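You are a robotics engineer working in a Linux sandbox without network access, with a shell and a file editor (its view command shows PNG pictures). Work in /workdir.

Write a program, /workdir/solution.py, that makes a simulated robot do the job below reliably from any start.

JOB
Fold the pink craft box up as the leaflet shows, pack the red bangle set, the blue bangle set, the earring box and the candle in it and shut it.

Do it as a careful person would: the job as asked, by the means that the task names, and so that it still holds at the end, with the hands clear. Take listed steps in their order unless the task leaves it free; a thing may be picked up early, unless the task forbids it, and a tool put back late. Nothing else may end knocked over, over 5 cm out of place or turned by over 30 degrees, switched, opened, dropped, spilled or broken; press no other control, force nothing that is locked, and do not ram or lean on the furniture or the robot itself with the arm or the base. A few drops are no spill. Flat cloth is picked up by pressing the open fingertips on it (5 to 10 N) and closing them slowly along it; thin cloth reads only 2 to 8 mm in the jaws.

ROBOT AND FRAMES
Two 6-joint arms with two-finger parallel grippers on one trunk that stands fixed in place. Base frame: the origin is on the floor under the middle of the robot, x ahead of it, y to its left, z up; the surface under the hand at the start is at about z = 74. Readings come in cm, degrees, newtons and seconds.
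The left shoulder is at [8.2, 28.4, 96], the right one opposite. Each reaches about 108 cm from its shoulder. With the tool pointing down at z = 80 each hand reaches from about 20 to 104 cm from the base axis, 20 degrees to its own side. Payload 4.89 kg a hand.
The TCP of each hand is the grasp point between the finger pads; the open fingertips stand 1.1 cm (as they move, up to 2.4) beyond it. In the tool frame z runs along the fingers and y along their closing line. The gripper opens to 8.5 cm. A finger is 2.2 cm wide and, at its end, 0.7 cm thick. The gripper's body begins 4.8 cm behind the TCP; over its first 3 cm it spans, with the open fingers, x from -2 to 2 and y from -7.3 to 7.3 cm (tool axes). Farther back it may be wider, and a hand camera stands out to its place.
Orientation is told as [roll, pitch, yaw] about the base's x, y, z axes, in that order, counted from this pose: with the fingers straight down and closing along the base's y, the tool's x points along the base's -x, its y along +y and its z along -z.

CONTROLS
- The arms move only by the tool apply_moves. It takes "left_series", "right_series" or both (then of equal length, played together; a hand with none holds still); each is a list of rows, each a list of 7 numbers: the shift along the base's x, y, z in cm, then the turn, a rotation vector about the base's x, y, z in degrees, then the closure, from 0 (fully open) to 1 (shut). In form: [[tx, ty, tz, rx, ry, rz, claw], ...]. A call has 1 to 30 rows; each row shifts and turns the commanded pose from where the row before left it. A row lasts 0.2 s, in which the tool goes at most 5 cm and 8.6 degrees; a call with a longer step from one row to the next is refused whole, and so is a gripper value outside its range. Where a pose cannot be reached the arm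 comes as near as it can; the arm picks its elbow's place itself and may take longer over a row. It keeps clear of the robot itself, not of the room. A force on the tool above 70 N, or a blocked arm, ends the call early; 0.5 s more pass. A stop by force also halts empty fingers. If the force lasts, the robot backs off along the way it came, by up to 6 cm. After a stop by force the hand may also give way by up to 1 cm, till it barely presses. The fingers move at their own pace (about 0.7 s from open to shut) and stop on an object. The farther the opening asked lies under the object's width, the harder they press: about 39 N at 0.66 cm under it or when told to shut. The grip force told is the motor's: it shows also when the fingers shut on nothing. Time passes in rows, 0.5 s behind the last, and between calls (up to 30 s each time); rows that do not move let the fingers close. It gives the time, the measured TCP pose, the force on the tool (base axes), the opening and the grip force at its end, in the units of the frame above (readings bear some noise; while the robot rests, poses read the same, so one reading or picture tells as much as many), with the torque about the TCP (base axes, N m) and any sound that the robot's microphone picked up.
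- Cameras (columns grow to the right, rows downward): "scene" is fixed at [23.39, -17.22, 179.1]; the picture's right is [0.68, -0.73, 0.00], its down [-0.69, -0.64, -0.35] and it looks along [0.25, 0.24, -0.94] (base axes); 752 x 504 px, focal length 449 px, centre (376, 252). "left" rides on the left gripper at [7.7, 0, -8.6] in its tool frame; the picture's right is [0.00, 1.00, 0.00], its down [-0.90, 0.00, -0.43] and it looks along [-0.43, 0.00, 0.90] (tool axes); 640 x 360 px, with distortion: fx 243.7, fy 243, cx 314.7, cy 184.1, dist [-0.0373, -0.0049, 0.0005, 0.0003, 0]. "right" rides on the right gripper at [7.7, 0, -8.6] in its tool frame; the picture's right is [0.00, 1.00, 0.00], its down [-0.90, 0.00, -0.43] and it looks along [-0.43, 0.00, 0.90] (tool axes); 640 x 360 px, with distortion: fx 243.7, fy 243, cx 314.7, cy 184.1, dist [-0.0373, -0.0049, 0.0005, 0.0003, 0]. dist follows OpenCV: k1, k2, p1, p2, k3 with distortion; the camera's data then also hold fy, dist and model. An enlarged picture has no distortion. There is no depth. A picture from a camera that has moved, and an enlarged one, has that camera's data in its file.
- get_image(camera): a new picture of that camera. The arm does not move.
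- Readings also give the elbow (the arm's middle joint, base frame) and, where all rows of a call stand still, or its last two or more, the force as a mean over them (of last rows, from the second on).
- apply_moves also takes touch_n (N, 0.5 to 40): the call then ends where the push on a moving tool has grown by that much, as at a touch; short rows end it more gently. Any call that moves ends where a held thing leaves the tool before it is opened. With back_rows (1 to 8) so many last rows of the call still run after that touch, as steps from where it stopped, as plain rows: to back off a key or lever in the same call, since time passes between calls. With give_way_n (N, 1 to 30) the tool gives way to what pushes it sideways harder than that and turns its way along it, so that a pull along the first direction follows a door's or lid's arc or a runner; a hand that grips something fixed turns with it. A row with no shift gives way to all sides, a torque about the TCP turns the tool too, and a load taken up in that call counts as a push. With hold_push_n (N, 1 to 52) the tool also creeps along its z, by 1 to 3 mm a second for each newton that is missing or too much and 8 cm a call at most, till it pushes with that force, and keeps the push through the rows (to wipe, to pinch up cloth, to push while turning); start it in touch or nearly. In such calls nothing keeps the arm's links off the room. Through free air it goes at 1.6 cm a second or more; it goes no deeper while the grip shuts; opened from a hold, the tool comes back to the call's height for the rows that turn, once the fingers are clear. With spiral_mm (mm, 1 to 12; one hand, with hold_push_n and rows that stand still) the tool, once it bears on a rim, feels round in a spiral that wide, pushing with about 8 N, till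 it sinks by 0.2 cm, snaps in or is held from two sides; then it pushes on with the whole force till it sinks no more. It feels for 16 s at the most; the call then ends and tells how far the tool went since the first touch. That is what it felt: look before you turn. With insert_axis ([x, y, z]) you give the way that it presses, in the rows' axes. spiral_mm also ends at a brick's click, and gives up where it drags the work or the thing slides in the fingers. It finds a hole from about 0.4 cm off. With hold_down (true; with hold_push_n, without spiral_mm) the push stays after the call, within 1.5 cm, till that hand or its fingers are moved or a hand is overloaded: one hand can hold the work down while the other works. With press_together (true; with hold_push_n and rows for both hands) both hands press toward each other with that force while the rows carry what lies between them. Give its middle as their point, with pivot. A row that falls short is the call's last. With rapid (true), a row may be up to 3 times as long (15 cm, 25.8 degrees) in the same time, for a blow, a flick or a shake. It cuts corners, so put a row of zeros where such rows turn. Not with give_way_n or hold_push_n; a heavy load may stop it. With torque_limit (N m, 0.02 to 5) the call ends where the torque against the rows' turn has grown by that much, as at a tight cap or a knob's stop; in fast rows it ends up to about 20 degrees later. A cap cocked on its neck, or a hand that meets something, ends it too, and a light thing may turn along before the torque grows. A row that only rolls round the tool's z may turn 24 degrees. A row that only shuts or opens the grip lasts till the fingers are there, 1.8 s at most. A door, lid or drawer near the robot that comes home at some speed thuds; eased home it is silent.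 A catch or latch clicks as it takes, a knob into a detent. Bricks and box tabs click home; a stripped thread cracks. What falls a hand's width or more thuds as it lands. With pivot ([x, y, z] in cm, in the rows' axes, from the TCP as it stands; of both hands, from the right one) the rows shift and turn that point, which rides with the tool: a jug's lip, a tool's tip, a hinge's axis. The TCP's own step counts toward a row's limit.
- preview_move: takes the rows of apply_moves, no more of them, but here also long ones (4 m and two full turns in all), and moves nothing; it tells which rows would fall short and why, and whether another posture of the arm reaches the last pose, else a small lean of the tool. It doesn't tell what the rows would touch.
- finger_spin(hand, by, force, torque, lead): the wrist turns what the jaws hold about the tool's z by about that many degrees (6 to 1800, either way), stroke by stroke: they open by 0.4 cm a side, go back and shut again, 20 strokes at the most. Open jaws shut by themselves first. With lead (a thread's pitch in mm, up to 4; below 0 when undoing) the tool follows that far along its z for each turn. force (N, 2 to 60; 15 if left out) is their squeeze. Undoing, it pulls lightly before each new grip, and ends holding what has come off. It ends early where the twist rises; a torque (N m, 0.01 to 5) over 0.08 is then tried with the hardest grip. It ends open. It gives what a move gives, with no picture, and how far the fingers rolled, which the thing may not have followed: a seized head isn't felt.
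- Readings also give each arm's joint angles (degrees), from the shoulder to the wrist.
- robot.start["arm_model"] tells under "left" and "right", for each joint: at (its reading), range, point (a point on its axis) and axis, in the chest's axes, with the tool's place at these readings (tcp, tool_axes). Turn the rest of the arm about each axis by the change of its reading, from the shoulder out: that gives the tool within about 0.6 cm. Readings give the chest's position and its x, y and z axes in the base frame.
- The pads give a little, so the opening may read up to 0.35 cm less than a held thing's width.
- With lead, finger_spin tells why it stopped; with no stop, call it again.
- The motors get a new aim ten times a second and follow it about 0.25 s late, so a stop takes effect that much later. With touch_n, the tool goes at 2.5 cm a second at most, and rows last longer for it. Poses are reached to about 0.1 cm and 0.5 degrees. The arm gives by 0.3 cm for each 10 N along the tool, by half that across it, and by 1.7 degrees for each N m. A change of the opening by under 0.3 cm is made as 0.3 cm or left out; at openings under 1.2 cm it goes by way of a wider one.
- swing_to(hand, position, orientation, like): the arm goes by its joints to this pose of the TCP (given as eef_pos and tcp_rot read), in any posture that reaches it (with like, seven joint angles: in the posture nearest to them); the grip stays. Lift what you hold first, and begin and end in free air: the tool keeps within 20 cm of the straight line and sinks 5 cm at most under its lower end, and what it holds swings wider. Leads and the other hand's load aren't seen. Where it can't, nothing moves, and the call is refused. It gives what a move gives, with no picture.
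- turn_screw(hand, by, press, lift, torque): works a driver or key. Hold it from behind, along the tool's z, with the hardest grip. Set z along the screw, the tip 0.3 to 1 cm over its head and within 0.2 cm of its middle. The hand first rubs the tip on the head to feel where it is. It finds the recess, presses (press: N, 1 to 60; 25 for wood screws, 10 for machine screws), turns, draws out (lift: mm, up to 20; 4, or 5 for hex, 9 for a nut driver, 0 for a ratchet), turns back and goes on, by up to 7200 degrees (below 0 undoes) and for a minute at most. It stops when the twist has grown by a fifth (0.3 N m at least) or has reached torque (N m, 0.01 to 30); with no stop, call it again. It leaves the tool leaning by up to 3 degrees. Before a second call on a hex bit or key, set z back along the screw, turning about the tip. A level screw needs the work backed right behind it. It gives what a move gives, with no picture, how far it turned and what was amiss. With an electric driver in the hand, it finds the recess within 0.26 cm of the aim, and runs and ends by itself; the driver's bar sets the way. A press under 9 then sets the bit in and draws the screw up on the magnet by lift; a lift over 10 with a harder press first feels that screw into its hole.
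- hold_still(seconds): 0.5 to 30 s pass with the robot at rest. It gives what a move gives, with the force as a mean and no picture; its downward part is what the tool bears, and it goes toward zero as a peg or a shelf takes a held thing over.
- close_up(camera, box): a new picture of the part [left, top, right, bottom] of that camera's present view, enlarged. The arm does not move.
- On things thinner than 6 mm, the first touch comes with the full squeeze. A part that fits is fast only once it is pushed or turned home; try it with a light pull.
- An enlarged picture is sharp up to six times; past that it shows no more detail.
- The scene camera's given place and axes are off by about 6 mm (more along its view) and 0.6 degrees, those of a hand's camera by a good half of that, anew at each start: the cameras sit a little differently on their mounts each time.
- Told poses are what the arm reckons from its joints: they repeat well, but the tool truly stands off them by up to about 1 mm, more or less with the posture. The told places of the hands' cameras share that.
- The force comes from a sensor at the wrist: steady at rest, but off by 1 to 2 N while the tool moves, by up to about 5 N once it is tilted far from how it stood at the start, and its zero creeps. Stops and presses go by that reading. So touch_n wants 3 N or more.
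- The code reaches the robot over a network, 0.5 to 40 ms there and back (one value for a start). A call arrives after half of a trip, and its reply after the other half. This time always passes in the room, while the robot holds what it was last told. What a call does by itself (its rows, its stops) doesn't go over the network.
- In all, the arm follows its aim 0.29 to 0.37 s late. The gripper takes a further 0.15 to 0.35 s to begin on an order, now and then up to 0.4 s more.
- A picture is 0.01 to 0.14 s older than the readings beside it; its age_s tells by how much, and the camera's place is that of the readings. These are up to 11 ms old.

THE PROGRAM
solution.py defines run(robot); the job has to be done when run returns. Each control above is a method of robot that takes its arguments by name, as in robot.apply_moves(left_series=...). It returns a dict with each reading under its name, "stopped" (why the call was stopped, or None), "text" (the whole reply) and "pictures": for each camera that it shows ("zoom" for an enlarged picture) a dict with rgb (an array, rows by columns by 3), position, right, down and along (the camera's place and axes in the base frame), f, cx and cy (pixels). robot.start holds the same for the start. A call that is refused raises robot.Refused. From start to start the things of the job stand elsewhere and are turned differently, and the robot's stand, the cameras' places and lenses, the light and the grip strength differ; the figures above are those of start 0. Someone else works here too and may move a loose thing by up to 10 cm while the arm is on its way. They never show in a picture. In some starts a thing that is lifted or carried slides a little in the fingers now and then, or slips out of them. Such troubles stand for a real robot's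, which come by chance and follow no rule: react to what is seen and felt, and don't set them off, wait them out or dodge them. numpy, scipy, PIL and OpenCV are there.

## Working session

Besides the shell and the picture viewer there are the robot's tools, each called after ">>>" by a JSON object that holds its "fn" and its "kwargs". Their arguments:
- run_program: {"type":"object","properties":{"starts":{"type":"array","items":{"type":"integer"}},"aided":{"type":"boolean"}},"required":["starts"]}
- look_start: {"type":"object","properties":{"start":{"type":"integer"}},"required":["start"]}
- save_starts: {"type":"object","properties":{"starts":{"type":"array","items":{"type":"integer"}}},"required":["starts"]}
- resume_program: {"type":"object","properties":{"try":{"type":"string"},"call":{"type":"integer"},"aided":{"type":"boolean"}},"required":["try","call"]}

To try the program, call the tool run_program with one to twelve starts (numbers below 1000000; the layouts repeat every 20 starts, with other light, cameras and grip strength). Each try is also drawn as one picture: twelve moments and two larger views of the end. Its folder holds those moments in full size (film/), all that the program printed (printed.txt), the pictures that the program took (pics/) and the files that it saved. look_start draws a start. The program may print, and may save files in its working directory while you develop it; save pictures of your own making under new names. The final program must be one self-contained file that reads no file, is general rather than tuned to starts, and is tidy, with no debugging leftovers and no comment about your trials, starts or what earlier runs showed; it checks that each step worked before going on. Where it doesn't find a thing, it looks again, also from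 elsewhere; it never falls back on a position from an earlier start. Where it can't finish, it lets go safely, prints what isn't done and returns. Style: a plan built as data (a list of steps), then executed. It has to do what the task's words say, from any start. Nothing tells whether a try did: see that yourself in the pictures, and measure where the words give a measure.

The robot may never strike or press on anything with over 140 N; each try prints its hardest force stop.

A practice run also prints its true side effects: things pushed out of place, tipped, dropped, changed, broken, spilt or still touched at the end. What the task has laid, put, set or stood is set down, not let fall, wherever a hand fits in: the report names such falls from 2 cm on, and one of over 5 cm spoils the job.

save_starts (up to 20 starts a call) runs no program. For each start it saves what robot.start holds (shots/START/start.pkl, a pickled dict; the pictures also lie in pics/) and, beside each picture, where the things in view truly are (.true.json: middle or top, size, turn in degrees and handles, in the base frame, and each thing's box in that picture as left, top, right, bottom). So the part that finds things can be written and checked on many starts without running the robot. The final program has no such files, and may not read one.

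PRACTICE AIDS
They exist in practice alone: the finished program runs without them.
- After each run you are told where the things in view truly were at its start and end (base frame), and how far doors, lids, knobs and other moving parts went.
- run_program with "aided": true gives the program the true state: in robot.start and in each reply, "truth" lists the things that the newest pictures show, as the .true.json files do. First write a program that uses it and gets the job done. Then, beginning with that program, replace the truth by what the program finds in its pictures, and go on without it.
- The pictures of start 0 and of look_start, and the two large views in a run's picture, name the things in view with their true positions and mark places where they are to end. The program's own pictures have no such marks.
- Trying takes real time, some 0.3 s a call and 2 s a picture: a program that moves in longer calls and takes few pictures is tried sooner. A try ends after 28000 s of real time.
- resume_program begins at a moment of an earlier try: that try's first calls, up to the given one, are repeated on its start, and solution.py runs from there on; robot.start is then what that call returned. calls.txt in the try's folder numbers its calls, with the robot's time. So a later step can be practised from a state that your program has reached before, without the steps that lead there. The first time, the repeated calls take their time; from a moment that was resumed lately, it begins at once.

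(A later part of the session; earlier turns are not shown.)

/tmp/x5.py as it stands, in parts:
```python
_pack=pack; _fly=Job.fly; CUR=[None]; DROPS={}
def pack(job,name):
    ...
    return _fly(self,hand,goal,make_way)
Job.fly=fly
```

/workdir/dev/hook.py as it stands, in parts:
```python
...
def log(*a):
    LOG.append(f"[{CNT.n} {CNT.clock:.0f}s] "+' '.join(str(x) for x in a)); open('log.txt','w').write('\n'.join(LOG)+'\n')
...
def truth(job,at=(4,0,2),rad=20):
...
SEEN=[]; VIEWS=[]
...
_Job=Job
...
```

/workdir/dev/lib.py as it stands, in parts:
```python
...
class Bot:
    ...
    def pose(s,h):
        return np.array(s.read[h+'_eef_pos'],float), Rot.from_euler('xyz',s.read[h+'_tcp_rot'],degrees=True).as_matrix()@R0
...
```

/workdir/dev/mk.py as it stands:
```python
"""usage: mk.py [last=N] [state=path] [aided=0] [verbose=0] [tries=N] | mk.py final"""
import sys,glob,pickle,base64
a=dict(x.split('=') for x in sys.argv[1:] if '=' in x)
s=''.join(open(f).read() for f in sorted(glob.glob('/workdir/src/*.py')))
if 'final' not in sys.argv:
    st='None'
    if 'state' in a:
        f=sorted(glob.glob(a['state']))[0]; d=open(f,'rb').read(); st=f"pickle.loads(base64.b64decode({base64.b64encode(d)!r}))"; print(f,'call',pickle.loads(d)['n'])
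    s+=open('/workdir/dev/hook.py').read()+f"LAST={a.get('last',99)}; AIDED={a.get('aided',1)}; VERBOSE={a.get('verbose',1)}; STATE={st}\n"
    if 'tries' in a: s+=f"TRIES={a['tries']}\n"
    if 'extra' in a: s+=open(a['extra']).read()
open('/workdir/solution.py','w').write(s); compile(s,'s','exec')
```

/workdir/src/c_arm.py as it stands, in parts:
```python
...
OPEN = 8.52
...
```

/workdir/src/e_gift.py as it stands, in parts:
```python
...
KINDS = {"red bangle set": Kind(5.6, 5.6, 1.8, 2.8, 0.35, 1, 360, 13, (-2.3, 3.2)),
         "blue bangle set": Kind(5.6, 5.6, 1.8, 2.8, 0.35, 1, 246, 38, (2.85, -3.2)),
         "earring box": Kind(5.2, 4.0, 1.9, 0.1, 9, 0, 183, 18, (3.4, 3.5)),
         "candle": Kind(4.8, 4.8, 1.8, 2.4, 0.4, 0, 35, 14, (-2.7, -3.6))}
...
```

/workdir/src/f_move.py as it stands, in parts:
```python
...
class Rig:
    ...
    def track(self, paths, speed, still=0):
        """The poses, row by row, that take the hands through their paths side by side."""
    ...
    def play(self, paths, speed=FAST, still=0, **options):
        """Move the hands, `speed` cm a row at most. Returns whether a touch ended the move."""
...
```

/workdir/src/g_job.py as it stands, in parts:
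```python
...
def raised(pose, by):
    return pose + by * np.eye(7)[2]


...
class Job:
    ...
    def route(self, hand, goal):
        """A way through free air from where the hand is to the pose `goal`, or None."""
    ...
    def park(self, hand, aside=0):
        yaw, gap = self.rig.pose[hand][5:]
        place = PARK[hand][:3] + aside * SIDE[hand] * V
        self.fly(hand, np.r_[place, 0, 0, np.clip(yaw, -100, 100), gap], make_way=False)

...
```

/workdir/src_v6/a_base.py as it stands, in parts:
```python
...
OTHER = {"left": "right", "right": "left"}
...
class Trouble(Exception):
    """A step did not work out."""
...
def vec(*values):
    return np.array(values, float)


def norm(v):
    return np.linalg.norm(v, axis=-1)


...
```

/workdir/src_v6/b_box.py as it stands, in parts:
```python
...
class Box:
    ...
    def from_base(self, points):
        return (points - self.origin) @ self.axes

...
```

```bash
cd /workdir && sed -i 's/_fly=Job.fly/_fly=_Job.fly/; s/^Job.fly=fly/_Job.fly=fly/' /tmp/x5.py && python dev/mk.py verbose=0 extra=/tmp/x5.py && python -c "import runpy; print(runpy.run_path('solution.py')['run'])" && echo "import runpy; runpy.run_path('/workdir/solution.py')" >> dev/mk.py && tail -2 dev/mk.py
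```

```text
<function run at 0x7fdcf2cd7ec0>
open('/workdir/solution.py','w').write(s); compile(s,'s','exec')
import runpy; runpy.run_path('/workdir/solution.py')
```

>>> {"fn": "run_program", "kwargs": {"starts": [71,72,73,74,75,76], "aided": true}}

```text
start 71: the program ran to its end; ended at 614 s after 353 calls; force stops 0; side effects: none; picture: runs/067_start71/film.png
truly, at the start (base frame, cm): pink craft box middle [45.1, -3.6, 74.1], turned -62.0 degrees; bangle set middle [41.8, 24.1, 74.9], turned -2.0 degrees; pink craft box inside top [45.2, -3.6, 74.3], turned -62.0 degrees; bangle set middle [68.4, -28.2, 74.9], turned 19.0 degrees; earring box middle [50.7, 23.1, 74.9], turned 168.0 degrees; candle middle [53.4, -22.3, 74.9], turned 169.0 degrees; pink craft box left lid wing middle [57.1, 13.4, 74.1], turned to 0.0 degrees (shut 90.0, open 0.0); pearl coil middle [60.6, -38.4, 74.5], turned 170.0 degrees; pearl coil middle [60.6, -45.0, 74.5], turned -80.0 degrees; pearl coil middle [54.0, -38.4, 74.5], turned 40.0 degrees; pink craft box left back ear middle [48.4, 9.9, 74.1], turned to 0.0 degrees (shut 90.0, open 0.0); pearl coil middle [54.0, -45.0, 74.5], turned -150.0 degrees; pink craft box lid middle [61.2, 5.0, 74.1], turned to -0.0 degrees (shut 90.0, open 0.0); pink craft box lid flap middle [68.7, 9.0, 74.1], turned to 0.0 degrees (shut 90.0, open 0.0); medallion leaflet middle [81.7, -61.0, 87.3], turned -90.0 degrees; pink craft box back wall middle [53.4, 0.8, 74.1], turned to -0.0 degrees (shut 90.0, open 0.0)
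truly, at the end (base frame, cm): pink craft box middle [42.1, -5.6, 74.1], turned -63.0 degrees; pink craft box inside top [42.2, -5.5, 74.3], turned -63.0 degrees; pearl coil middle [40.8, -38.4, 74.5], turned -50.0 degrees; pearl coil middle [47.4, -38.4, 74.5], turned 110.0 degrees; pearl coil middle [40.8, -45.0, 74.5], turned 80.0 degrees; pearl coil middle [54.0, -38.4, 74.5], turned 40.0 degrees; pearl coil middle [47.4, -45.0, 74.5], turned 5.0 degrees; pearl coil middle [54.0, -45.0, 74.5], turned -150.0 degrees; pink craft box right side middle [45.7, -12.9, 76.4], turned to 89.4 degrees (shut 90.0, open 0.0); pink craft box right lid wing middle [45.7, -12.3, 76.6], turned to 93.9 degrees (shut 90.0, open 0.0); pearl coil middle [60.6, -38.4, 74.5], turned 170.0 degrees; pink craft box wall top middle [35.9, -8.7, 78.7], turned to 90.1 degrees (shut 90.0, open 0.0); pearl coil middle [60.6, -45.0, 74.5], turned -80.0 degrees; pink craft box front wall middle [35.6, -8.8, 76.4], turned to 89.4 degrees (shut 90.0, open 0.0); pink craft box inner wall middle [36.3, -8.5, 76.4], turned to 89.0 degrees (shut 90.0, open 0.0); pink craft box lid flap middle [36.6, -8.4, 76.2], turned to 87.3 degrees (shut 90.0, open 0.0)
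truly, parts that move: pink craft box left lid wing turns from 90 (shut) to 0 (open) degrees: 0 at the start, 0 to 172 on the way, 94.4 at the end; pink craft box left back ear turns from 90 (shut) to 0 (open) degrees: 0 at the start, -9.6 to 155.6 on the way, 89.9 at the end; pink craft box lid turns from 90 (shut) to 0 (open) degrees: -0 at the start, -0.2 to 92.8 on the way, 92.8 at the end; pink craft box lid flap turns from 90 (shut) to 0 (open) degrees: 0 at the start, 0 to 115.6 on the way, 87.3 at the end; pink craft box back wall turns from 90 (shut) to 0 (open) degrees: -0 at the start, -0.5 to 91.1 on the way, 90.5 at the end; pink craft box left side turns from 90 (shut) to 0 (open) degrees: 0 at the start, 0 to 139.3 on the way, 89.6 at the end; pink craft box right front ear turns from 90 (shut) to 0 (open) degrees: -0 at the start, -9.9 to 124.4 on the way, 89.6 at the end; pink craft box right side turns from 90 (shut) to 0 (open) degrees: 0 at the start, 0 to 139.5 on the way, 89.4 at the end
pack the earring box: the fingers missed the earring box
The box is folded, packed and shut.

start 72: the program ran to its end; ended at 605 s after 351 calls; force stops 0; side effects: none; picture: runs/067_start72/film.png
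truly, at the start (base frame, cm): pink craft box middle [42.3, -1.2, 74.1], turned -83.0 degrees; bangle set middle [36.8, 20.6, 74.9], turned -83.0 degrees; pink craft box inside top [42.4, -1.2, 74.3], turned -83.0 degrees; bangle set middle [44.8, -21.1, 74.9], turned 2.0 degrees; earring box middle [61.6, 22.7, 74.9], turned 50.0 degrees; candle middle [52.2, -26.2, 74.9], turned -102.0 degrees; pink craft box left back ear middle [50.3, 10.2, 74.1], turned to 0.0 degrees (shut 90.0, open 0.0); pink craft box left lid wing middle [59.6, 10.3, 74.1], turned to 0.0 degrees (shut 90.0, open 0.0); pink craft box left side middle [41.0, 9.1, 74.1], turned to 0.0 degrees (shut 90.0, open 0.0); pearl coil middle [55.6, -38.4, 74.5], turned 170.0 degrees; pink craft box back wall middle [51.6, -0.1, 74.1], turned to -0.0 degrees (shut 90.0, open 0.0); pink craft box lid middle [60.4, 1.0, 74.1], turned to 0.0 degrees (shut 90.0, open 0.0); pearl coil middle [49.0, -38.4, 74.5], turned 40.0 degrees; pearl coil middle [55.6, -45.0, 74.5], turned -80.0 degrees; pink craft box lid flap middle [68.8, 2.0, 74.1], turned to 0.0 degrees (shut 90.0, open 0.0); pearl coil middle [49.0, -45.0, 74.5], turned -150.0 degrees
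truly, at the end (base frame, cm): pink craft box middle [38.8, -1.6, 74.1], turned -83.0 degrees; pink craft box inside top [39.0, -1.6, 74.3], turned -83.0 degrees; pearl coil middle [42.4, -38.4, 74.5], turned 110.0 degrees; pearl coil middle [35.8, -38.4, 74.5], turned -50.0 degrees; pearl coil middle [49.0, -38.4, 74.5], turned 40.0 degrees; pearl coil middle [42.4, -45.0, 74.5], turned 5.0 degrees; pearl coil middle [35.8, -45.0, 74.5], turned 80.0 degrees; pearl coil middle [49.0, -45.0, 74.5], turned -150.0 degrees; pearl coil middle [55.6, -38.4, 74.5], turned 170.0 degrees; pearl coil middle [55.6, -45.0, 74.5], turned -80.0 degrees; pink craft box right side middle [39.8, -9.7, 76.4], turned to 89.8 degrees (shut 90.0, open 0.0); pink craft box right lid wing middle [40.2, -9.1, 76.6], turned to 94.1 degrees (shut 90.0, open 0.0); gluing board middle [46.8, -58.0, 75.5], turned -90.0 degrees; pink craft box left side middle [37.9, 6.5, 76.4], turned to 90.4 degrees (shut 90.0, open 0.0); pink craft box left lid wing middle [38.4, 6.0, 76.6], turned to 94.4 degrees (shut 90.0, open 0.0); pink craft box lid middle [39.5, -1.5, 78.3], turned to 95.4 degrees (shut 90.0, open 0.0)
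truly, parts that move: pink craft box left back ear turns from 90 (shut) to 0 (open) degrees: 0 at the start, -10.6 to 154.1 on the way, 89.5 at the end; pink craft box left lid wing turns from 90 (shut) to 0 (open) degrees: 0 at the start, 0 to 172 on the way, 94.4 at the end; pink craft box left side turns from 90 (shut) to 0 (open) degrees: 0 at the start, 0 to 139.8 on the way, 90.4 at the end; pink craft box back wall turns from 90 (shut) to 0 (open) degrees: -0 at the start, -0.6 to 91.1 on the way, 88.8 at the end; pink craft box lid turns from 90 (shut) to 0 (open) degrees: 0 at the start, -0.3 to 95.4 on the way, 95.4 at the end; pink craft box lid flap turns from 90 (shut) to 0 (open) degrees: 0 at the start, 0 to 112.9 on the way, 84.2 at the end; pink craft box right back ear turns from 90 (shut) to 0 (open) degrees: 0 at the start, -8.5 to 153.3 on the way, 89.5 at the end; pink craft box right lid wing turns from 90 (shut) to 0 (open) degrees: 0 at the start, 0 to 172 on the way, 94.1 at the end
pack the earring box: the fingers missed the earring box
The box is folded, packed and shut.

start 73: the program ran to its end; ended at 635 s after 359 calls; force stops 0; side effects: none; picture: runs/067_start73/film.png
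truly, at the start (base frame, cm): pink craft box middle [45.0, -3.9, 74.1], turned -106.0 degrees; bangle set middle [43.2, 19.2, 74.9], turned 11.0 degrees; pink craft box inside top [45.2, -3.9, 74.3], turned -106.0 degrees; bangle set middle [53.9, -27.3, 74.9], turned 81.0 degrees; earring box middle [52.4, 16.2, 74.9], turned 41.0 degrees; candle middle [36.0, -28.7, 74.9], turned 152.0 degrees; pearl coil middle [55.6, -38.4, 74.5], turned 170.0 degrees; pearl coil middle [55.6, -45.0, 74.5], turned -80.0 degrees; pearl coil middle [49.0, -38.4, 74.5], turned 40.0 degrees; pink craft box left side middle [47.8, 6.2, 74.1], turned to 0.0 degrees (shut 90.0, open 0.0); pink craft box left back ear middle [56.8, 3.6, 74.1], turned to 0.0 degrees (shut 90.0, open 0.0); pearl coil middle [49.0, -45.0, 74.5], turned -150.0 degrees; medallion leaflet middle [76.7, -61.0, 87.3], turned -90.0 degrees; pink craft box left front ear middle [38.5, 8.7, 74.1], turned to -0.0 degrees (shut 90.0, open 0.0); pink craft box right lid wing middle [60.4, -17.9, 74.1], turned to 0.0 degrees (shut 90.0, open 0.0); pearl coil middle [42.4, -38.4, 74.5], turned 110.0 degrees
truly, at the end (base frame, cm): pink craft box middle [41.6, -2.5, 74.1], turned -104.0 degrees; pearl coil middle [42.4, -38.4, 74.5], turned 110.0 degrees; pearl coil middle [35.8, -38.4, 74.5], turned -50.0 degrees; pearl coil middle [49.0, -38.4, 74.5], turned 40.0 degrees; pearl coil middle [42.4, -45.0, 74.5], turned 5.0 degrees; pearl coil middle [35.8, -45.0, 74.5], turned 80.0 degrees; pearl coil middle [49.0, -45.0, 74.5], turned -150.0 degrees; pearl coil middle [55.6, -38.4, 74.5], turned 170.0 degrees; pearl coil middle [55.6, -45.0, 74.5], turned -80.0 degrees; pink craft box right side middle [39.6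, -10.4, 76.4], turned to 89.9 degrees (shut 90.0, open 0.0); gluing board middle [46.8, -58.0, 75.5], turned -90.0 degrees; pink craft box left side middle [43.6, 5.4, 76.4], turned to 89.4 degrees (shut 90.0, open 0.0); pink craft box left lid wing middle [43.8, 4.8, 76.7], turned to 93.8 degrees (shut 90.0, open 0.0); pink craft box left front ear middle [36.3, 4.4, 76.4], turned to 89.6 degrees (shut 90.0, open 0.0); pink craft box lid middle [42.1, -2.6, 78.4], turned to 92.7 degrees (shut 90.0, open 0.0); pink craft box back wall middle [48.6, -4.2, 76.4], turned to 89.9 degrees (shut 90.0, open 0.0)
truly, parts that move: pink craft box left side turns from 90 (shut) to 0 (open) degrees: 0 at the start, 0 to 140 on the way, 89.4 at the end; pink craft box left back ear turns from 90 (shut) to 0 (open) degrees: 0 at the start, -11 to 153.6 on the way, 89.6 at the end; pink craft box left front ear turns from 90 (shut) to 0 (open) degrees: -0 at the start, -11.1 to 125.7 on the way, 89.6 at the end; pink craft box right lid wing turns from 90 (shut) to 0 (open) degrees: 0 at the start, 0 to 172 on the way, 94 at the end; pink craft box right back ear turns from 90 (shut) to 0 (open) degrees: 0 at the start, -10.4 to 153 on the way, 89.8 at the end; pink craft box right side turns from 90 (shut) to 0 (open) degrees: 0 at the start, 0 to 139.7 on the way, 89.9 at the end; pink craft box right front ear turns from 90 (shut) to 0 (open) degrees: -0 at the start, -10.4 to 126 on the way, 89.6 at the end; pink craft box back wall turns from 90 (shut) to 0 (open) degrees: -0 at the start, -0.6 to 91 on the way, 89.9 at the end
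pack the red bangle set: the held thing left the tool
The box is folded, packed and shut.

start 74: the program ran to its end; ended at 628 s after 372 calls; force stops 0; side effects: none; picture: runs/067_start74/film.png
truly, at the start (base frame, cm): pink craft box middle [44.6, 8.8, 74.1], turned -129.0 degrees; bangle set middle [31.4, 25.5, 74.9], turned -123.0 degrees; pink craft box inside top [44.7, 8.7, 74.3], turned -129.0 degrees; bangle set middle [53.5, -24.3, 74.9], turned -10.0 degrees; earring box middle [52.2, 26.4, 74.9], turned -78.0 degrees; candle middle [34.9, -19.0, 74.9], turned 169.0 degrees; pink craft box lid flap middle [65.4, -8.1, 74.1], turned to 0.0 degrees (shut 90.0, open 0.0); pink craft box right lid wing middle [53.1, -10.2, 74.1], turned to 0.0 degrees (shut 90.0, open 0.0); pink craft box lid middle [58.8, -2.7, 74.1], turned to 0.0 degrees (shut 90.0, open 0.0); pink craft box right back ear middle [45.3, -5.2, 74.1], turned to 0.0 degrees (shut 90.0, open 0.0); pearl coil middle [55.6, -33.4, 74.5], turned 170.0 degrees; pink craft box left lid wing middle [64.9, 4.4, 74.1], turned to 0.0 degrees (shut 90.0, open 0.0); pink craft box back wall middle [51.9, 2.9, 74.1], turned to -0.0 degrees (shut 90.0, open 0.0); pearl coil middle [49.0, -33.4, 74.5], turned 40.0 degrees; craft box leaflet middle [85.2, 5.5, 87.3], turned -90.0 degrees; pearl coil middle [55.6, -40.0, 74.5], turned -80.0 degrees
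truly, at the end (base frame, cm): pink craft box middle [44.2, 10.2, 74.1], turned -130.0 degrees; pink craft box inside top [44.4, 10.1, 74.3], turned -130.0 degrees; pearl coil middle [42.4, -33.4, 74.5], turned 110.0 degrees; pearl coil middle [35.8, -33.4, 74.5], turned -50.0 degrees; pearl coil middle [42.4, -40.0, 74.5], turned 5.0 degrees; pearl coil middle [49.0, -33.4, 74.5], turned 40.0 degrees; pearl coil middle [35.8, -40.0, 74.5], turned 80.0 degrees; pearl coil middle [49.0, -40.0, 74.5], turned -150.0 degrees; pearl coil middle [55.6, -33.4, 74.5], turned 170.0 degrees; pink craft box wall top middle [39.0, 14.6, 78.7], turned to 88.3 degrees (shut 90.0, open 0.0); pearl coil middle [55.6, -40.0, 74.5], turned -80.0 degrees; pink craft box left side middle [49.5, 16.4, 76.4], turned to 90.0 degrees (shut 90.0, open 0.0); pink craft box front wall middle [38.7, 14.8, 76.4], turned to 89.4 degrees (shut 90.0, open 0.0); pink craft box left lid wing middle [49.5, 15.7, 76.7], turned to 94.2 degrees (shut 90.0, open 0.0); pink craft box inner wall middle [39.3, 14.4, 76.5], turned to 90.8 degrees (shut 90.0, open 0.0); pink craft box lid flap middle [39.6, 14.1, 76.3], turned to 84.8 degrees (shut 90.0, open 0.0)
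truly, parts that move: pink craft box lid flap turns from 90 (shut) to 0 (open) degrees: 0 at the start, 0 to 113.8 on the way, 84.8 at the end; pink craft box right lid wing turns from 90 (shut) to 0 (open) degrees: 0 at the start, 0 to 172 on the way, 94.2 at the end; pink craft box lid turns from 90 (shut) to 0 (open) degrees: 0 at the start, -0.2 to 94.8 on the way, 94.8 at the end; pink craft box right back ear turns from 90 (shut) to 0 (open) degrees: 0 at the start, -10.6 to 155.4 on the way, 89.4 at the end; pink craft box left lid wing turns from 90 (shut) to 0 (open) degrees: 0 at the start, 0 to 172 on the way, 94.2 at the end; pink craft box back wall turns from 90 (shut) to 0 (open) degrees: -0 at the start, -0.9 to 91.1 on the way, 87.3 at the end; pink craft box left front ear turns from 90 (shut) to 0 (open) degrees: -0 at the start, -7.2 to 126.3 on the way, 89.6 at the end; pink craft box inner wall turns from 90 (shut) to 0 (open) degrees: 0 at the start, 0 to 136.5 on the way, 90.8 at the end
pack the red bangle set: the held thing left the tool
The box is folded, packed and shut.

start 75: the program ran to its end; ended at 612 s after 363 calls; force stops 0; side effects: none; picture: runs/067_start75/film.png
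truly, at the start (base frame, cm): pink craft box middle [49.8, 5.3, 74.1], turned -88.0 degrees; bangle set middle [55.4, 24.5, 74.9], turned 65.0 degrees; pink craft box inside top [50.0, 5.3, 74.3], turned -88.0 degrees; bangle set middle [58.6, -15.5, 74.9], turned 103.0 degrees; earring box middle [34.5, 22.5, 74.9], turned -76.0 degrees; candle middle [37.0, -16.7, 74.9], turned 38.0 degrees; pearl coil middle [60.6, -38.4, 74.5], turned 170.0 degrees; pink craft box left back ear middle [58.9, 16.0, 74.1], turned to 0.0 degrees (shut 90.0, open 0.0); pearl coil middle [54.0, -38.4, 74.5], turned 40.0 degrees; pink craft box left lid wing middle [68.1, 15.3, 74.1], turned to 0.0 degrees (shut 90.0, open 0.0); pearl coil middle [60.6, -45.0, 74.5], turned -80.0 degrees; pink craft box left side middle [49.5, 15.7, 74.1], turned to 0.0 degrees (shut 90.0, open 0.0); pearl coil middle [47.4, -38.4, 74.5], turned 110.0 degrees; pink craft box right back ear middle [59.5, -4.8, 74.1], turned to 0.0 degrees (shut 90.0, open 0.0); pearl coil middle [54.0, -45.0, 74.5], turned -150.0 degrees; pink craft box right lid wing middle [68.7, -3.5, 74.1], turned to 0.0 degrees (shut 90.0, open 0.0)
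truly, at the end (base frame, cm): pink craft box middle [46.8, 5.1, 74.1], turned -87.0 degrees; pink craft box inside top [46.9, 5.1, 74.3], turned -87.0 degrees; pearl coil middle [40.8, -38.4, 74.5], turned -50.0 degrees; pearl coil middle [47.4, -38.4, 74.5], turned 110.0 degrees; pearl coil middle [40.8, -45.0, 74.5], turned 80.0 degrees; pearl coil middle [54.0, -38.4, 74.5], turned 40.0 degrees; pearl coil middle [47.4, -45.0, 74.5], turned 5.0 degrees; pearl coil middle [54.0, -45.0, 74.5], turned -150.0 degrees; pink craft box left side middle [46.4, 13.2, 76.4], turned to 89.6 degrees (shut 90.0, open 0.0); pink craft box left lid wing middle [46.9, 12.7, 76.6], turned to 92.7 degrees (shut 90.0, open 0.0); pearl coil middle [60.6, -38.4, 74.5], turned 170.0 degrees; pink craft box left front ear middle [39.7, 10.0, 76.4], turned to 89.6 degrees (shut 90.0, open 0.0); pearl coil middle [60.6, -45.0, 74.5], turned -80.0 degrees; pink craft box wall top middle [39.9, 4.7, 78.7], turned to 89.4 degrees (shut 90.0, open 0.0); pink craft box lid middle [47.4, 5.1, 78.3], turned to 95.0 degrees (shut 90.0, open 0.0); gluing board middle [51.8, -58.0, 75.5], turned -90.0 degrees
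truly, parts that move: pink craft box left back ear turns from 90 (shut) to 0 (open) degrees: 0 at the start, -10.7 to 154.1 on the way, 89.4 at the end; pink craft box left lid wing turns from 90 (shut) to 0 (open) degrees: 0 at the start, 0 to 172 on the way, 92.7 at the end; pink craft box left side turns from 90 (shut) to 0 (open) degrees: 0 at the start, 0 to 139.8 on the way, 89.6 at the end; pink craft box right back ear turns from 90 (shut) to 0 (open) degrees: 0 at the start, -9.9 to 152.6 on the way, 89.4 at the end; pink craft box right lid wing turns from 90 (shut) to 0 (open) degrees: 0 at the start, 0 to 171.4 on the way, 92.1 at the end; pink craft box left front ear turns from 90 (shut) to 0 (open) degrees: -0 at the start, -10.8 to 125 on the way, 89.6 at the end; pink craft box front wall turns from 90 (shut) to 0 (open) degrees: -0 at the start, -0 to 90.8 on the way, 89.3 at the end; pink craft box wall top turns from 90 (shut) to 0 (open) degrees: -0 at the start, -0 to 94.2 on the way, 89.4 at the end
pack the red bangle set: the held thing left the tool
The box is folded, packed and shut.

start 76: the program ran to its end; ended at 633 s after 360 calls; force stops 0; side effects: none; picture: runs/067_start76/film.png
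truly, at the start (base frame, cm): pink craft box middle [45.7, 5.5, 74.1], turned -120.0 degrees; bangle set middle [57.6, 28.0, 74.9], turned -134.0 degrees; pink craft box inside top [45.8, 5.4, 74.3], turned -120.0 degrees; bangle set middle [57.7, -22.4, 74.9], turned 147.0 degrees; earring box middle [40.9, 27.3, 74.9], turned 85.0 degrees; candle middle [41.0, -14.9, 74.9], turned 43.0 degrees; pink craft box left side middle [50.9, 14.5, 74.1], turned to 0.0 degrees (shut 90.0, open 0.0); pink craft box left front ear middle [42.5, 19.3, 74.1], turned to -0.0 degrees (shut 90.0, open 0.0); pink craft box right lid wing middle [57.1, -11.9, 74.1], turned to 0.0 degrees (shut 90.0, open 0.0); pink craft box right back ear middle [48.6, -8.2, 74.1], turned to 0.0 degrees (shut 90.0, open 0.0); pink craft box left back ear middle [59.0, 9.8, 74.1], turned to 0.0 degrees (shut 90.0, open 0.0); pink craft box lid middle [61.6, -3.6, 74.1], turned to -0.0 degrees (shut 90.0, open 0.0); pink craft box back wall middle [53.9, 0.8, 74.1], turned to -0.0 degrees (shut 90.0, open 0.0); pink craft box lid flap middle [68.9, -7.8, 74.1], turned to 0.0 degrees (shut 90.0, open 0.0); pink craft box right side middle [40.5, -3.6, 74.1], turned to 0.0 degrees (shut 90.0, open 0.0); pink craft box left lid wing middle [66.5, 4.4, 74.1], turned to 0.0 degrees (shut 90.0, open 0.0)
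truly, at the end (base frame, cm): pink craft box middle [42.8, 7.6, 74.1], turned -119.0 degrees; pearl coil middle [40.8, -33.4, 74.5], turned -50.0 degrees; pearl coil middle [47.4, -33.4, 74.5], turned 110.0 degrees; pearl coil middle [40.8, -40.0, 74.5], turned 80.0 degrees; pearl coil middle [47.4, -40.0, 74.5], turned 5.0 degrees; pearl coil middle [54.0, -33.4, 74.5], turned 40.0 degrees; pearl coil middle [54.0, -40.0, 74.5], turned -150.0 degrees; pink craft box left side middle [46.8, 14.7, 76.4], turned to 89.4 degrees (shut 90.0, open 0.0); pearl coil middle [60.6, -33.4, 74.5], turned 170.0 degrees; pink craft box wall top middle [36.8, 10.9, 78.6], turned to 91.9 degrees (shut 90.0, open 0.0); pearl coil middle [60.6, -40.0, 74.5], turned -80.0 degrees; pink craft box front wall middle [36.5, 11.1, 76.4], turned to 89.4 degrees (shut 90.0, open 0.0); pink craft box inner wall middle [37.1, 10.8, 76.4], turned to 87.2 degrees (shut 90.0, open 0.0); pink craft box lid flap middle [37.4, 10.6, 76.2], turned to 87.5 degrees (shut 90.0, open 0.0); gluing board middle [51.8, -53.0, 75.5], turned -90.0 degrees; pink craft box lid middle [43.2, 7.3, 78.3], turned to 92.7 degrees (shut 90.0, open 0.0)
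truly, parts that move: pink craft box left side turns from 90 (shut) to 0 (open) degrees: 0 at the start, 0 to 139.5 on the way, 89.4 at the end; pink craft box left front ear turns from 90 (shut) to 0 (open) degrees: -0 at the start, -10 to 126.1 on the way, 89.6 at the end; pink craft box right lid wing turns from 90 (shut) to 0 (open) degrees: 0 at the start, 0 to 168.9 on the way, 92 at the end; pink craft box right back ear turns from 90 (shut) to 0 (open) degrees: 0 at the start, -9 to 153.4 on the way, 89.7 at the end; pink craft box left back ear turns from 90 (shut) to 0 (open) degrees: 0 at the start, -9.9 to 152.6 on the way, 89.8 at the end; pink craft box lid turns from 90 (shut) to 0 (open) degrees: -0 at the start, -0.4 to 92.7 on the way, 92.7 at the end; pink craft box back wall turns from 90 (shut) to 0 (open) degrees: -0 at the start, -0.8 to 91 on the way, 90.2 at the end; pink craft box lid flap turns from 90 (shut) to 0 (open) degrees: 0 at the start, 0 to 112.9 on the way, 87.5 at the end
pack the red bangle set: the held thing left the tool
The box is folded, packed and shut.
```

```bash
cd /workdir && for s in 71 72 73 74; do echo "== $s"; awk '/STEP 14/{f=1} /STEP 18/{f=0} f' runs/067_start$s/log.txt | grep -v ' look ' | grep -A7 -B3 'INJECT\|missed' | cut -c1-150 | head -24; done
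```

```text
== 71
[281 506s] STEP 16 pack the earring box real 781
[281 506s]  plan l [20.93 21.68  8.77  0.    0.   51.8   7.4 ] 0.1s
[283 510s]  gift earring box 0 [20.8  21.71] 0.95 err [-0.12  0.03] z 74.9 tilt 0 0.4 [283]
[286 515s] TROUBLE the fingers missed the earring box
[293 518s]  gift candle 0 [  2.4  -19.96] 0.77 err [-0.17 -0.02] z 74.9 tilt 0  [292, 293]
[293 518s]  gift red bangle set 0 [ 2.18 -7.49] 0.06 err [ 1.5 -4.1] z 75.2 tilt 0  [292, 293]
[293 518s]  gift red bangle set 0.3 [-2.3   3.27] 0.66 err [-0.06  0.07] z 75.2 tilt 0  [292, 293]
[293 518s]  gift blue bangle set 0 [ 2.79 -3.16] 0.73 err [0.09 0.04] z 75.2 tilt 0  [292, 293]
[293 518s]  gift blue bangle set 0.3 [ 2.67 -3.16] 0.78 err [-0.02 -0.02] z 75.2 tilt 0  [292, 293]
[293 518s]  gift earring box 0 [15.11 19.68] 0.91 err [-0.04  0.08] z 74.9 tilt 0 0.6 [292, 293]
[293 518s] STEP 16 pack the earring box real 798
== 72
[279 493s] STEP 16 pack the earring box real 798
[279 493s]  plan l [ 25.07  21.7    8.77   0.     0.   -45.95   7.4 ] 0.1s
[281 496s]  gift earring box 0 [25.13 21.58] 0.95 err [-0.03 -0.07] z 74.9 tilt 0 -1.1 [281]
[284 502s] TROUBLE the fingers missed the earring box
[291 504s]  gift candle 0 [ 10.17 -25.91] 0.79 err [-0.27  0.09] z 74.9 tilt 0  [290, 291]
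[291 504s]  gift red bangle set 0 [-2.19  3.53] 0.54 err [-0.05  0.27] z 75.2 tilt 0  [290, 291]
[291 504s]  gift red bangle set 0.3 [-2.25  3.44] 0.7 err [-0.1   0.17] z 75.2 tilt 0  [290, 291]
[291 504s]  gift blue bangle set 0 [ 2.83 -3.16] 0.62 err [-0.01  0.08] z 75.2 tilt 0  [290, 291]
[291 504s]  gift blue bangle set 0.3 [ 2.75 -3.17] 0.7 err [-0.09  0.06] z 75.2 tilt 0  [290, 291]
[291 504s]  gift earring box 0 [25.74 16.14] 0.95 err [-0.01 -0.18] z 74.9 tilt 0 -1.1 [290, 291]
[291 504s] STEP 16 pack the earring box real 813
== 73
[245 464s]  plan l [-3.94 21.88  8.69  0.    0.    0.    7.8 ] 0.5s
[247 467s]  gift red bangle set 0 [-3.79 21.76] 0.68 err [0.07 0.04] z 74.9 tilt 0  [247]
[251 473s]  plan l [-2.64  3.2   8.22  0.    0.    0.    0.  ] 0.0s
[252 475s] INJECT drop red bangle set [-3.28 13.79  8.24]
[255 479s]    lies bangle set [-3.37 13.78  0.8 ] tilt 0
[255 479s]    lies bangle set [ 18.04 -20.7    0.8 ] tilt 0
[255 479s] TROUBLE the held thing left the tool
[263 482s]  gift blue bangle set 0 [ 18.12 -20.6 ] 0.77 err [0.15 0.07] z 74.9 tilt 0  [262, 263]
[263 482s]  gift earring box 0 [ 5.91 21.08] 0.94 err [ 0.17 -0.02] z 74.9 tilt 0 0.8 [262, 263]
[263 482s]  gift candle 0 None 0.01  [262, 263]
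[263 482s]  gift candle 0.3 None 0.01  [262, 263]
== 74
[246 450s]  plan l [-17.59   3.39   8.69   0.     0.     0.     7.8 ] 0.6s
[248 453s]  gift red bangle set 0 [-17.43   3.35] 0.67 err [-0.05 -0.04] z 74.9 tilt 0  [248]
[252 459s]  plan l [-2.64  3.2   8.2   0.    0.    0.    0.  ] 0.0s
[253 460s] INJECT drop red bangle set [-11.52   3.27   8.19]
[256 464s]    lies bangle set [-11.46   3.28   0.9 ] tilt 0
[256 464s]    lies bangle set [ 31.38 -20.83   0.9 ] tilt 0
[256 464s] TROUBLE the held thing left the tool
[264 468s]  gift blue bangle set 0 None 0.01  [263, 264]
[264 468s]  gift blue bangle set 0.3 None 0.01  [263, 264]
[264 468s]  gift earring box 0 [-1.93 17.38] 0.96 err [ 0.06 -0.03] z 74.9 tilt 0 1.2 [263, 264]
[264 468s]  gift candle 0 [ 13.5  -28.78] 0.82 err [-0.28  0.02] z 74.9 tilt 0  [263, 264]
```

```bash
cd /workdir && sed -n 282,293p runs/067_start71/calls.txt; ls runs/067_start71/pics | grep png | sed -n 1,400p | awk -F_ '$1>=278 && $1<=296' | tr '\n' ' '; ls runs/067_start71/pics | grep png | tail -32 | tr '\n' ' '; awk '/STEP 16/{f=1} /STEP 17/{f=0} f' runs/067_start71/log.txt | grep plan | cut -c1-120;  awk '/STEP 16/{f=1} /STEP 17/{f=0} f' runs/067_start72/log.txt | grep plan | cut -c1-120
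```

```text
282 509.7 s apply_moves
283 509.8 s get_image
284 511.3 s apply_moves
285 512.8 s apply_moves
286 514.9 s apply_moves
287 516.5 s apply_moves
288 517.5 s apply_moves
289 517.6 s get_image
290 517.6 s get_image
291 517.9 s close_up
292 517.9 s get_image
293 518.0 s get_image
278_right.png 279_zoom.png 285_left.png 286_right.png 287_zoom.png 289_left.png 316_right.png 317_zoom.png 318_right.png 323_right.png 325_left.png 331_left.png 332_right.png 333_zoom.png 334_left.png 335_right.png 337_left.png 345_left.png 346_right.png 347_zoom.png 348_left.png 353_left.png 355_right.png 363_left.png 364_right.png 365_zoom.png 366_right.png 371_right.png 373_right.png 374_right.png 375_right.png 376_right.png 379_left.png 380_right.png 381_zoom.png 394_left.png 395_right.png 396_zoom.png [281 506s]  plan l [20.93 21.68  8.77  0.    0.   51.8   7.4 ] 0.1s
[293 518s]  plan l [15.11 19.68  8.77  0.    0.   49.8   7.4 ] 0.1s
[299 526s]  plan l [3.91 3.5  8.29 0.   0.   0.   0.  ] 0.0s
[279 493s]  plan l [ 25.07  21.7    8.77   0.     0.   -45.95   7.4 ] 0.1s
[291 504s]  plan l [ 25.74  16.14   8.77   0.     0.   -39.58   7.4 ] 0.1s
[297 513s]  plan l [3.91 3.5  8.3  0.   0.   0.   0.  ] 0.0s
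```

```bash
cd /workdir && cat > /tmp/x5.py <<'EOF'
_pack=pack; _fly=_Job.fly; CUR=[None]; DROPS={}
def pack(job,name):
    if not DROPS:
        rng=np.random.default_rng(int(abs(job.box.x*1000))); names=list(KINDS)
        for k in range(4): DROPS[names[k]]=None
        for k in rng.permutation(4)[:3]: DROPS[names[k]]=rng.uniform(0.5,9)
    CUR[0]=name; return _pack(job,name)
def fly(self,hand,goal,make_way=True):
    if self.rig.carrier==hand and DROPS.get(CUR[0]):
        dist=DROPS[CUR[0]]; DROPS[CUR[0]]=None
        if self.route(hand,goal) is None: self.park(OTHER[hand])
        path=self.route(hand,goal)
        if path is not None:
            tr=self.rig.track({hand:path},0.4)[hand]; k=max(1,abs(norm((tr-goal)[:,:2])-dist).argmin())
            self.rig.play({hand:tr[k%6+1:k+1:6] if k>6 else tr[k:k+1]},3.0); self.rig.play({hand:tr[k:k+1]}); p=self.rig.pose[hand].copy(); self.rig.carrier=None
            log('INJECT drop',CUR[0],self.box.from_base(p[:3]))
            self.rig.play({hand:[np.r_[p[:6],OPEN]]},still=3); self.rig.play({hand:[raised(np.r_[p[:6],OPEN],2),raised(np.r_[p[:6],0],2)]},still=1); self.rig.carrier=hand
            SEEN.clear(); truth(self,rad=30)
            for t in CNT.truth or []:
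                if t['name'] in CUR[0] and 'centre' in t: log('   lies',t['name'],self.box.from_base(vec(*t['centre'])),'tilt',t['tilt'])
            raise Trouble('the held thing left the tool')
    return _fly(self,hand,goal,make_way)
_Job.fly=fly
EOF
python dev/mk.py verbose=0 extra=/tmp/x5.py
```

```text
(no output)
```

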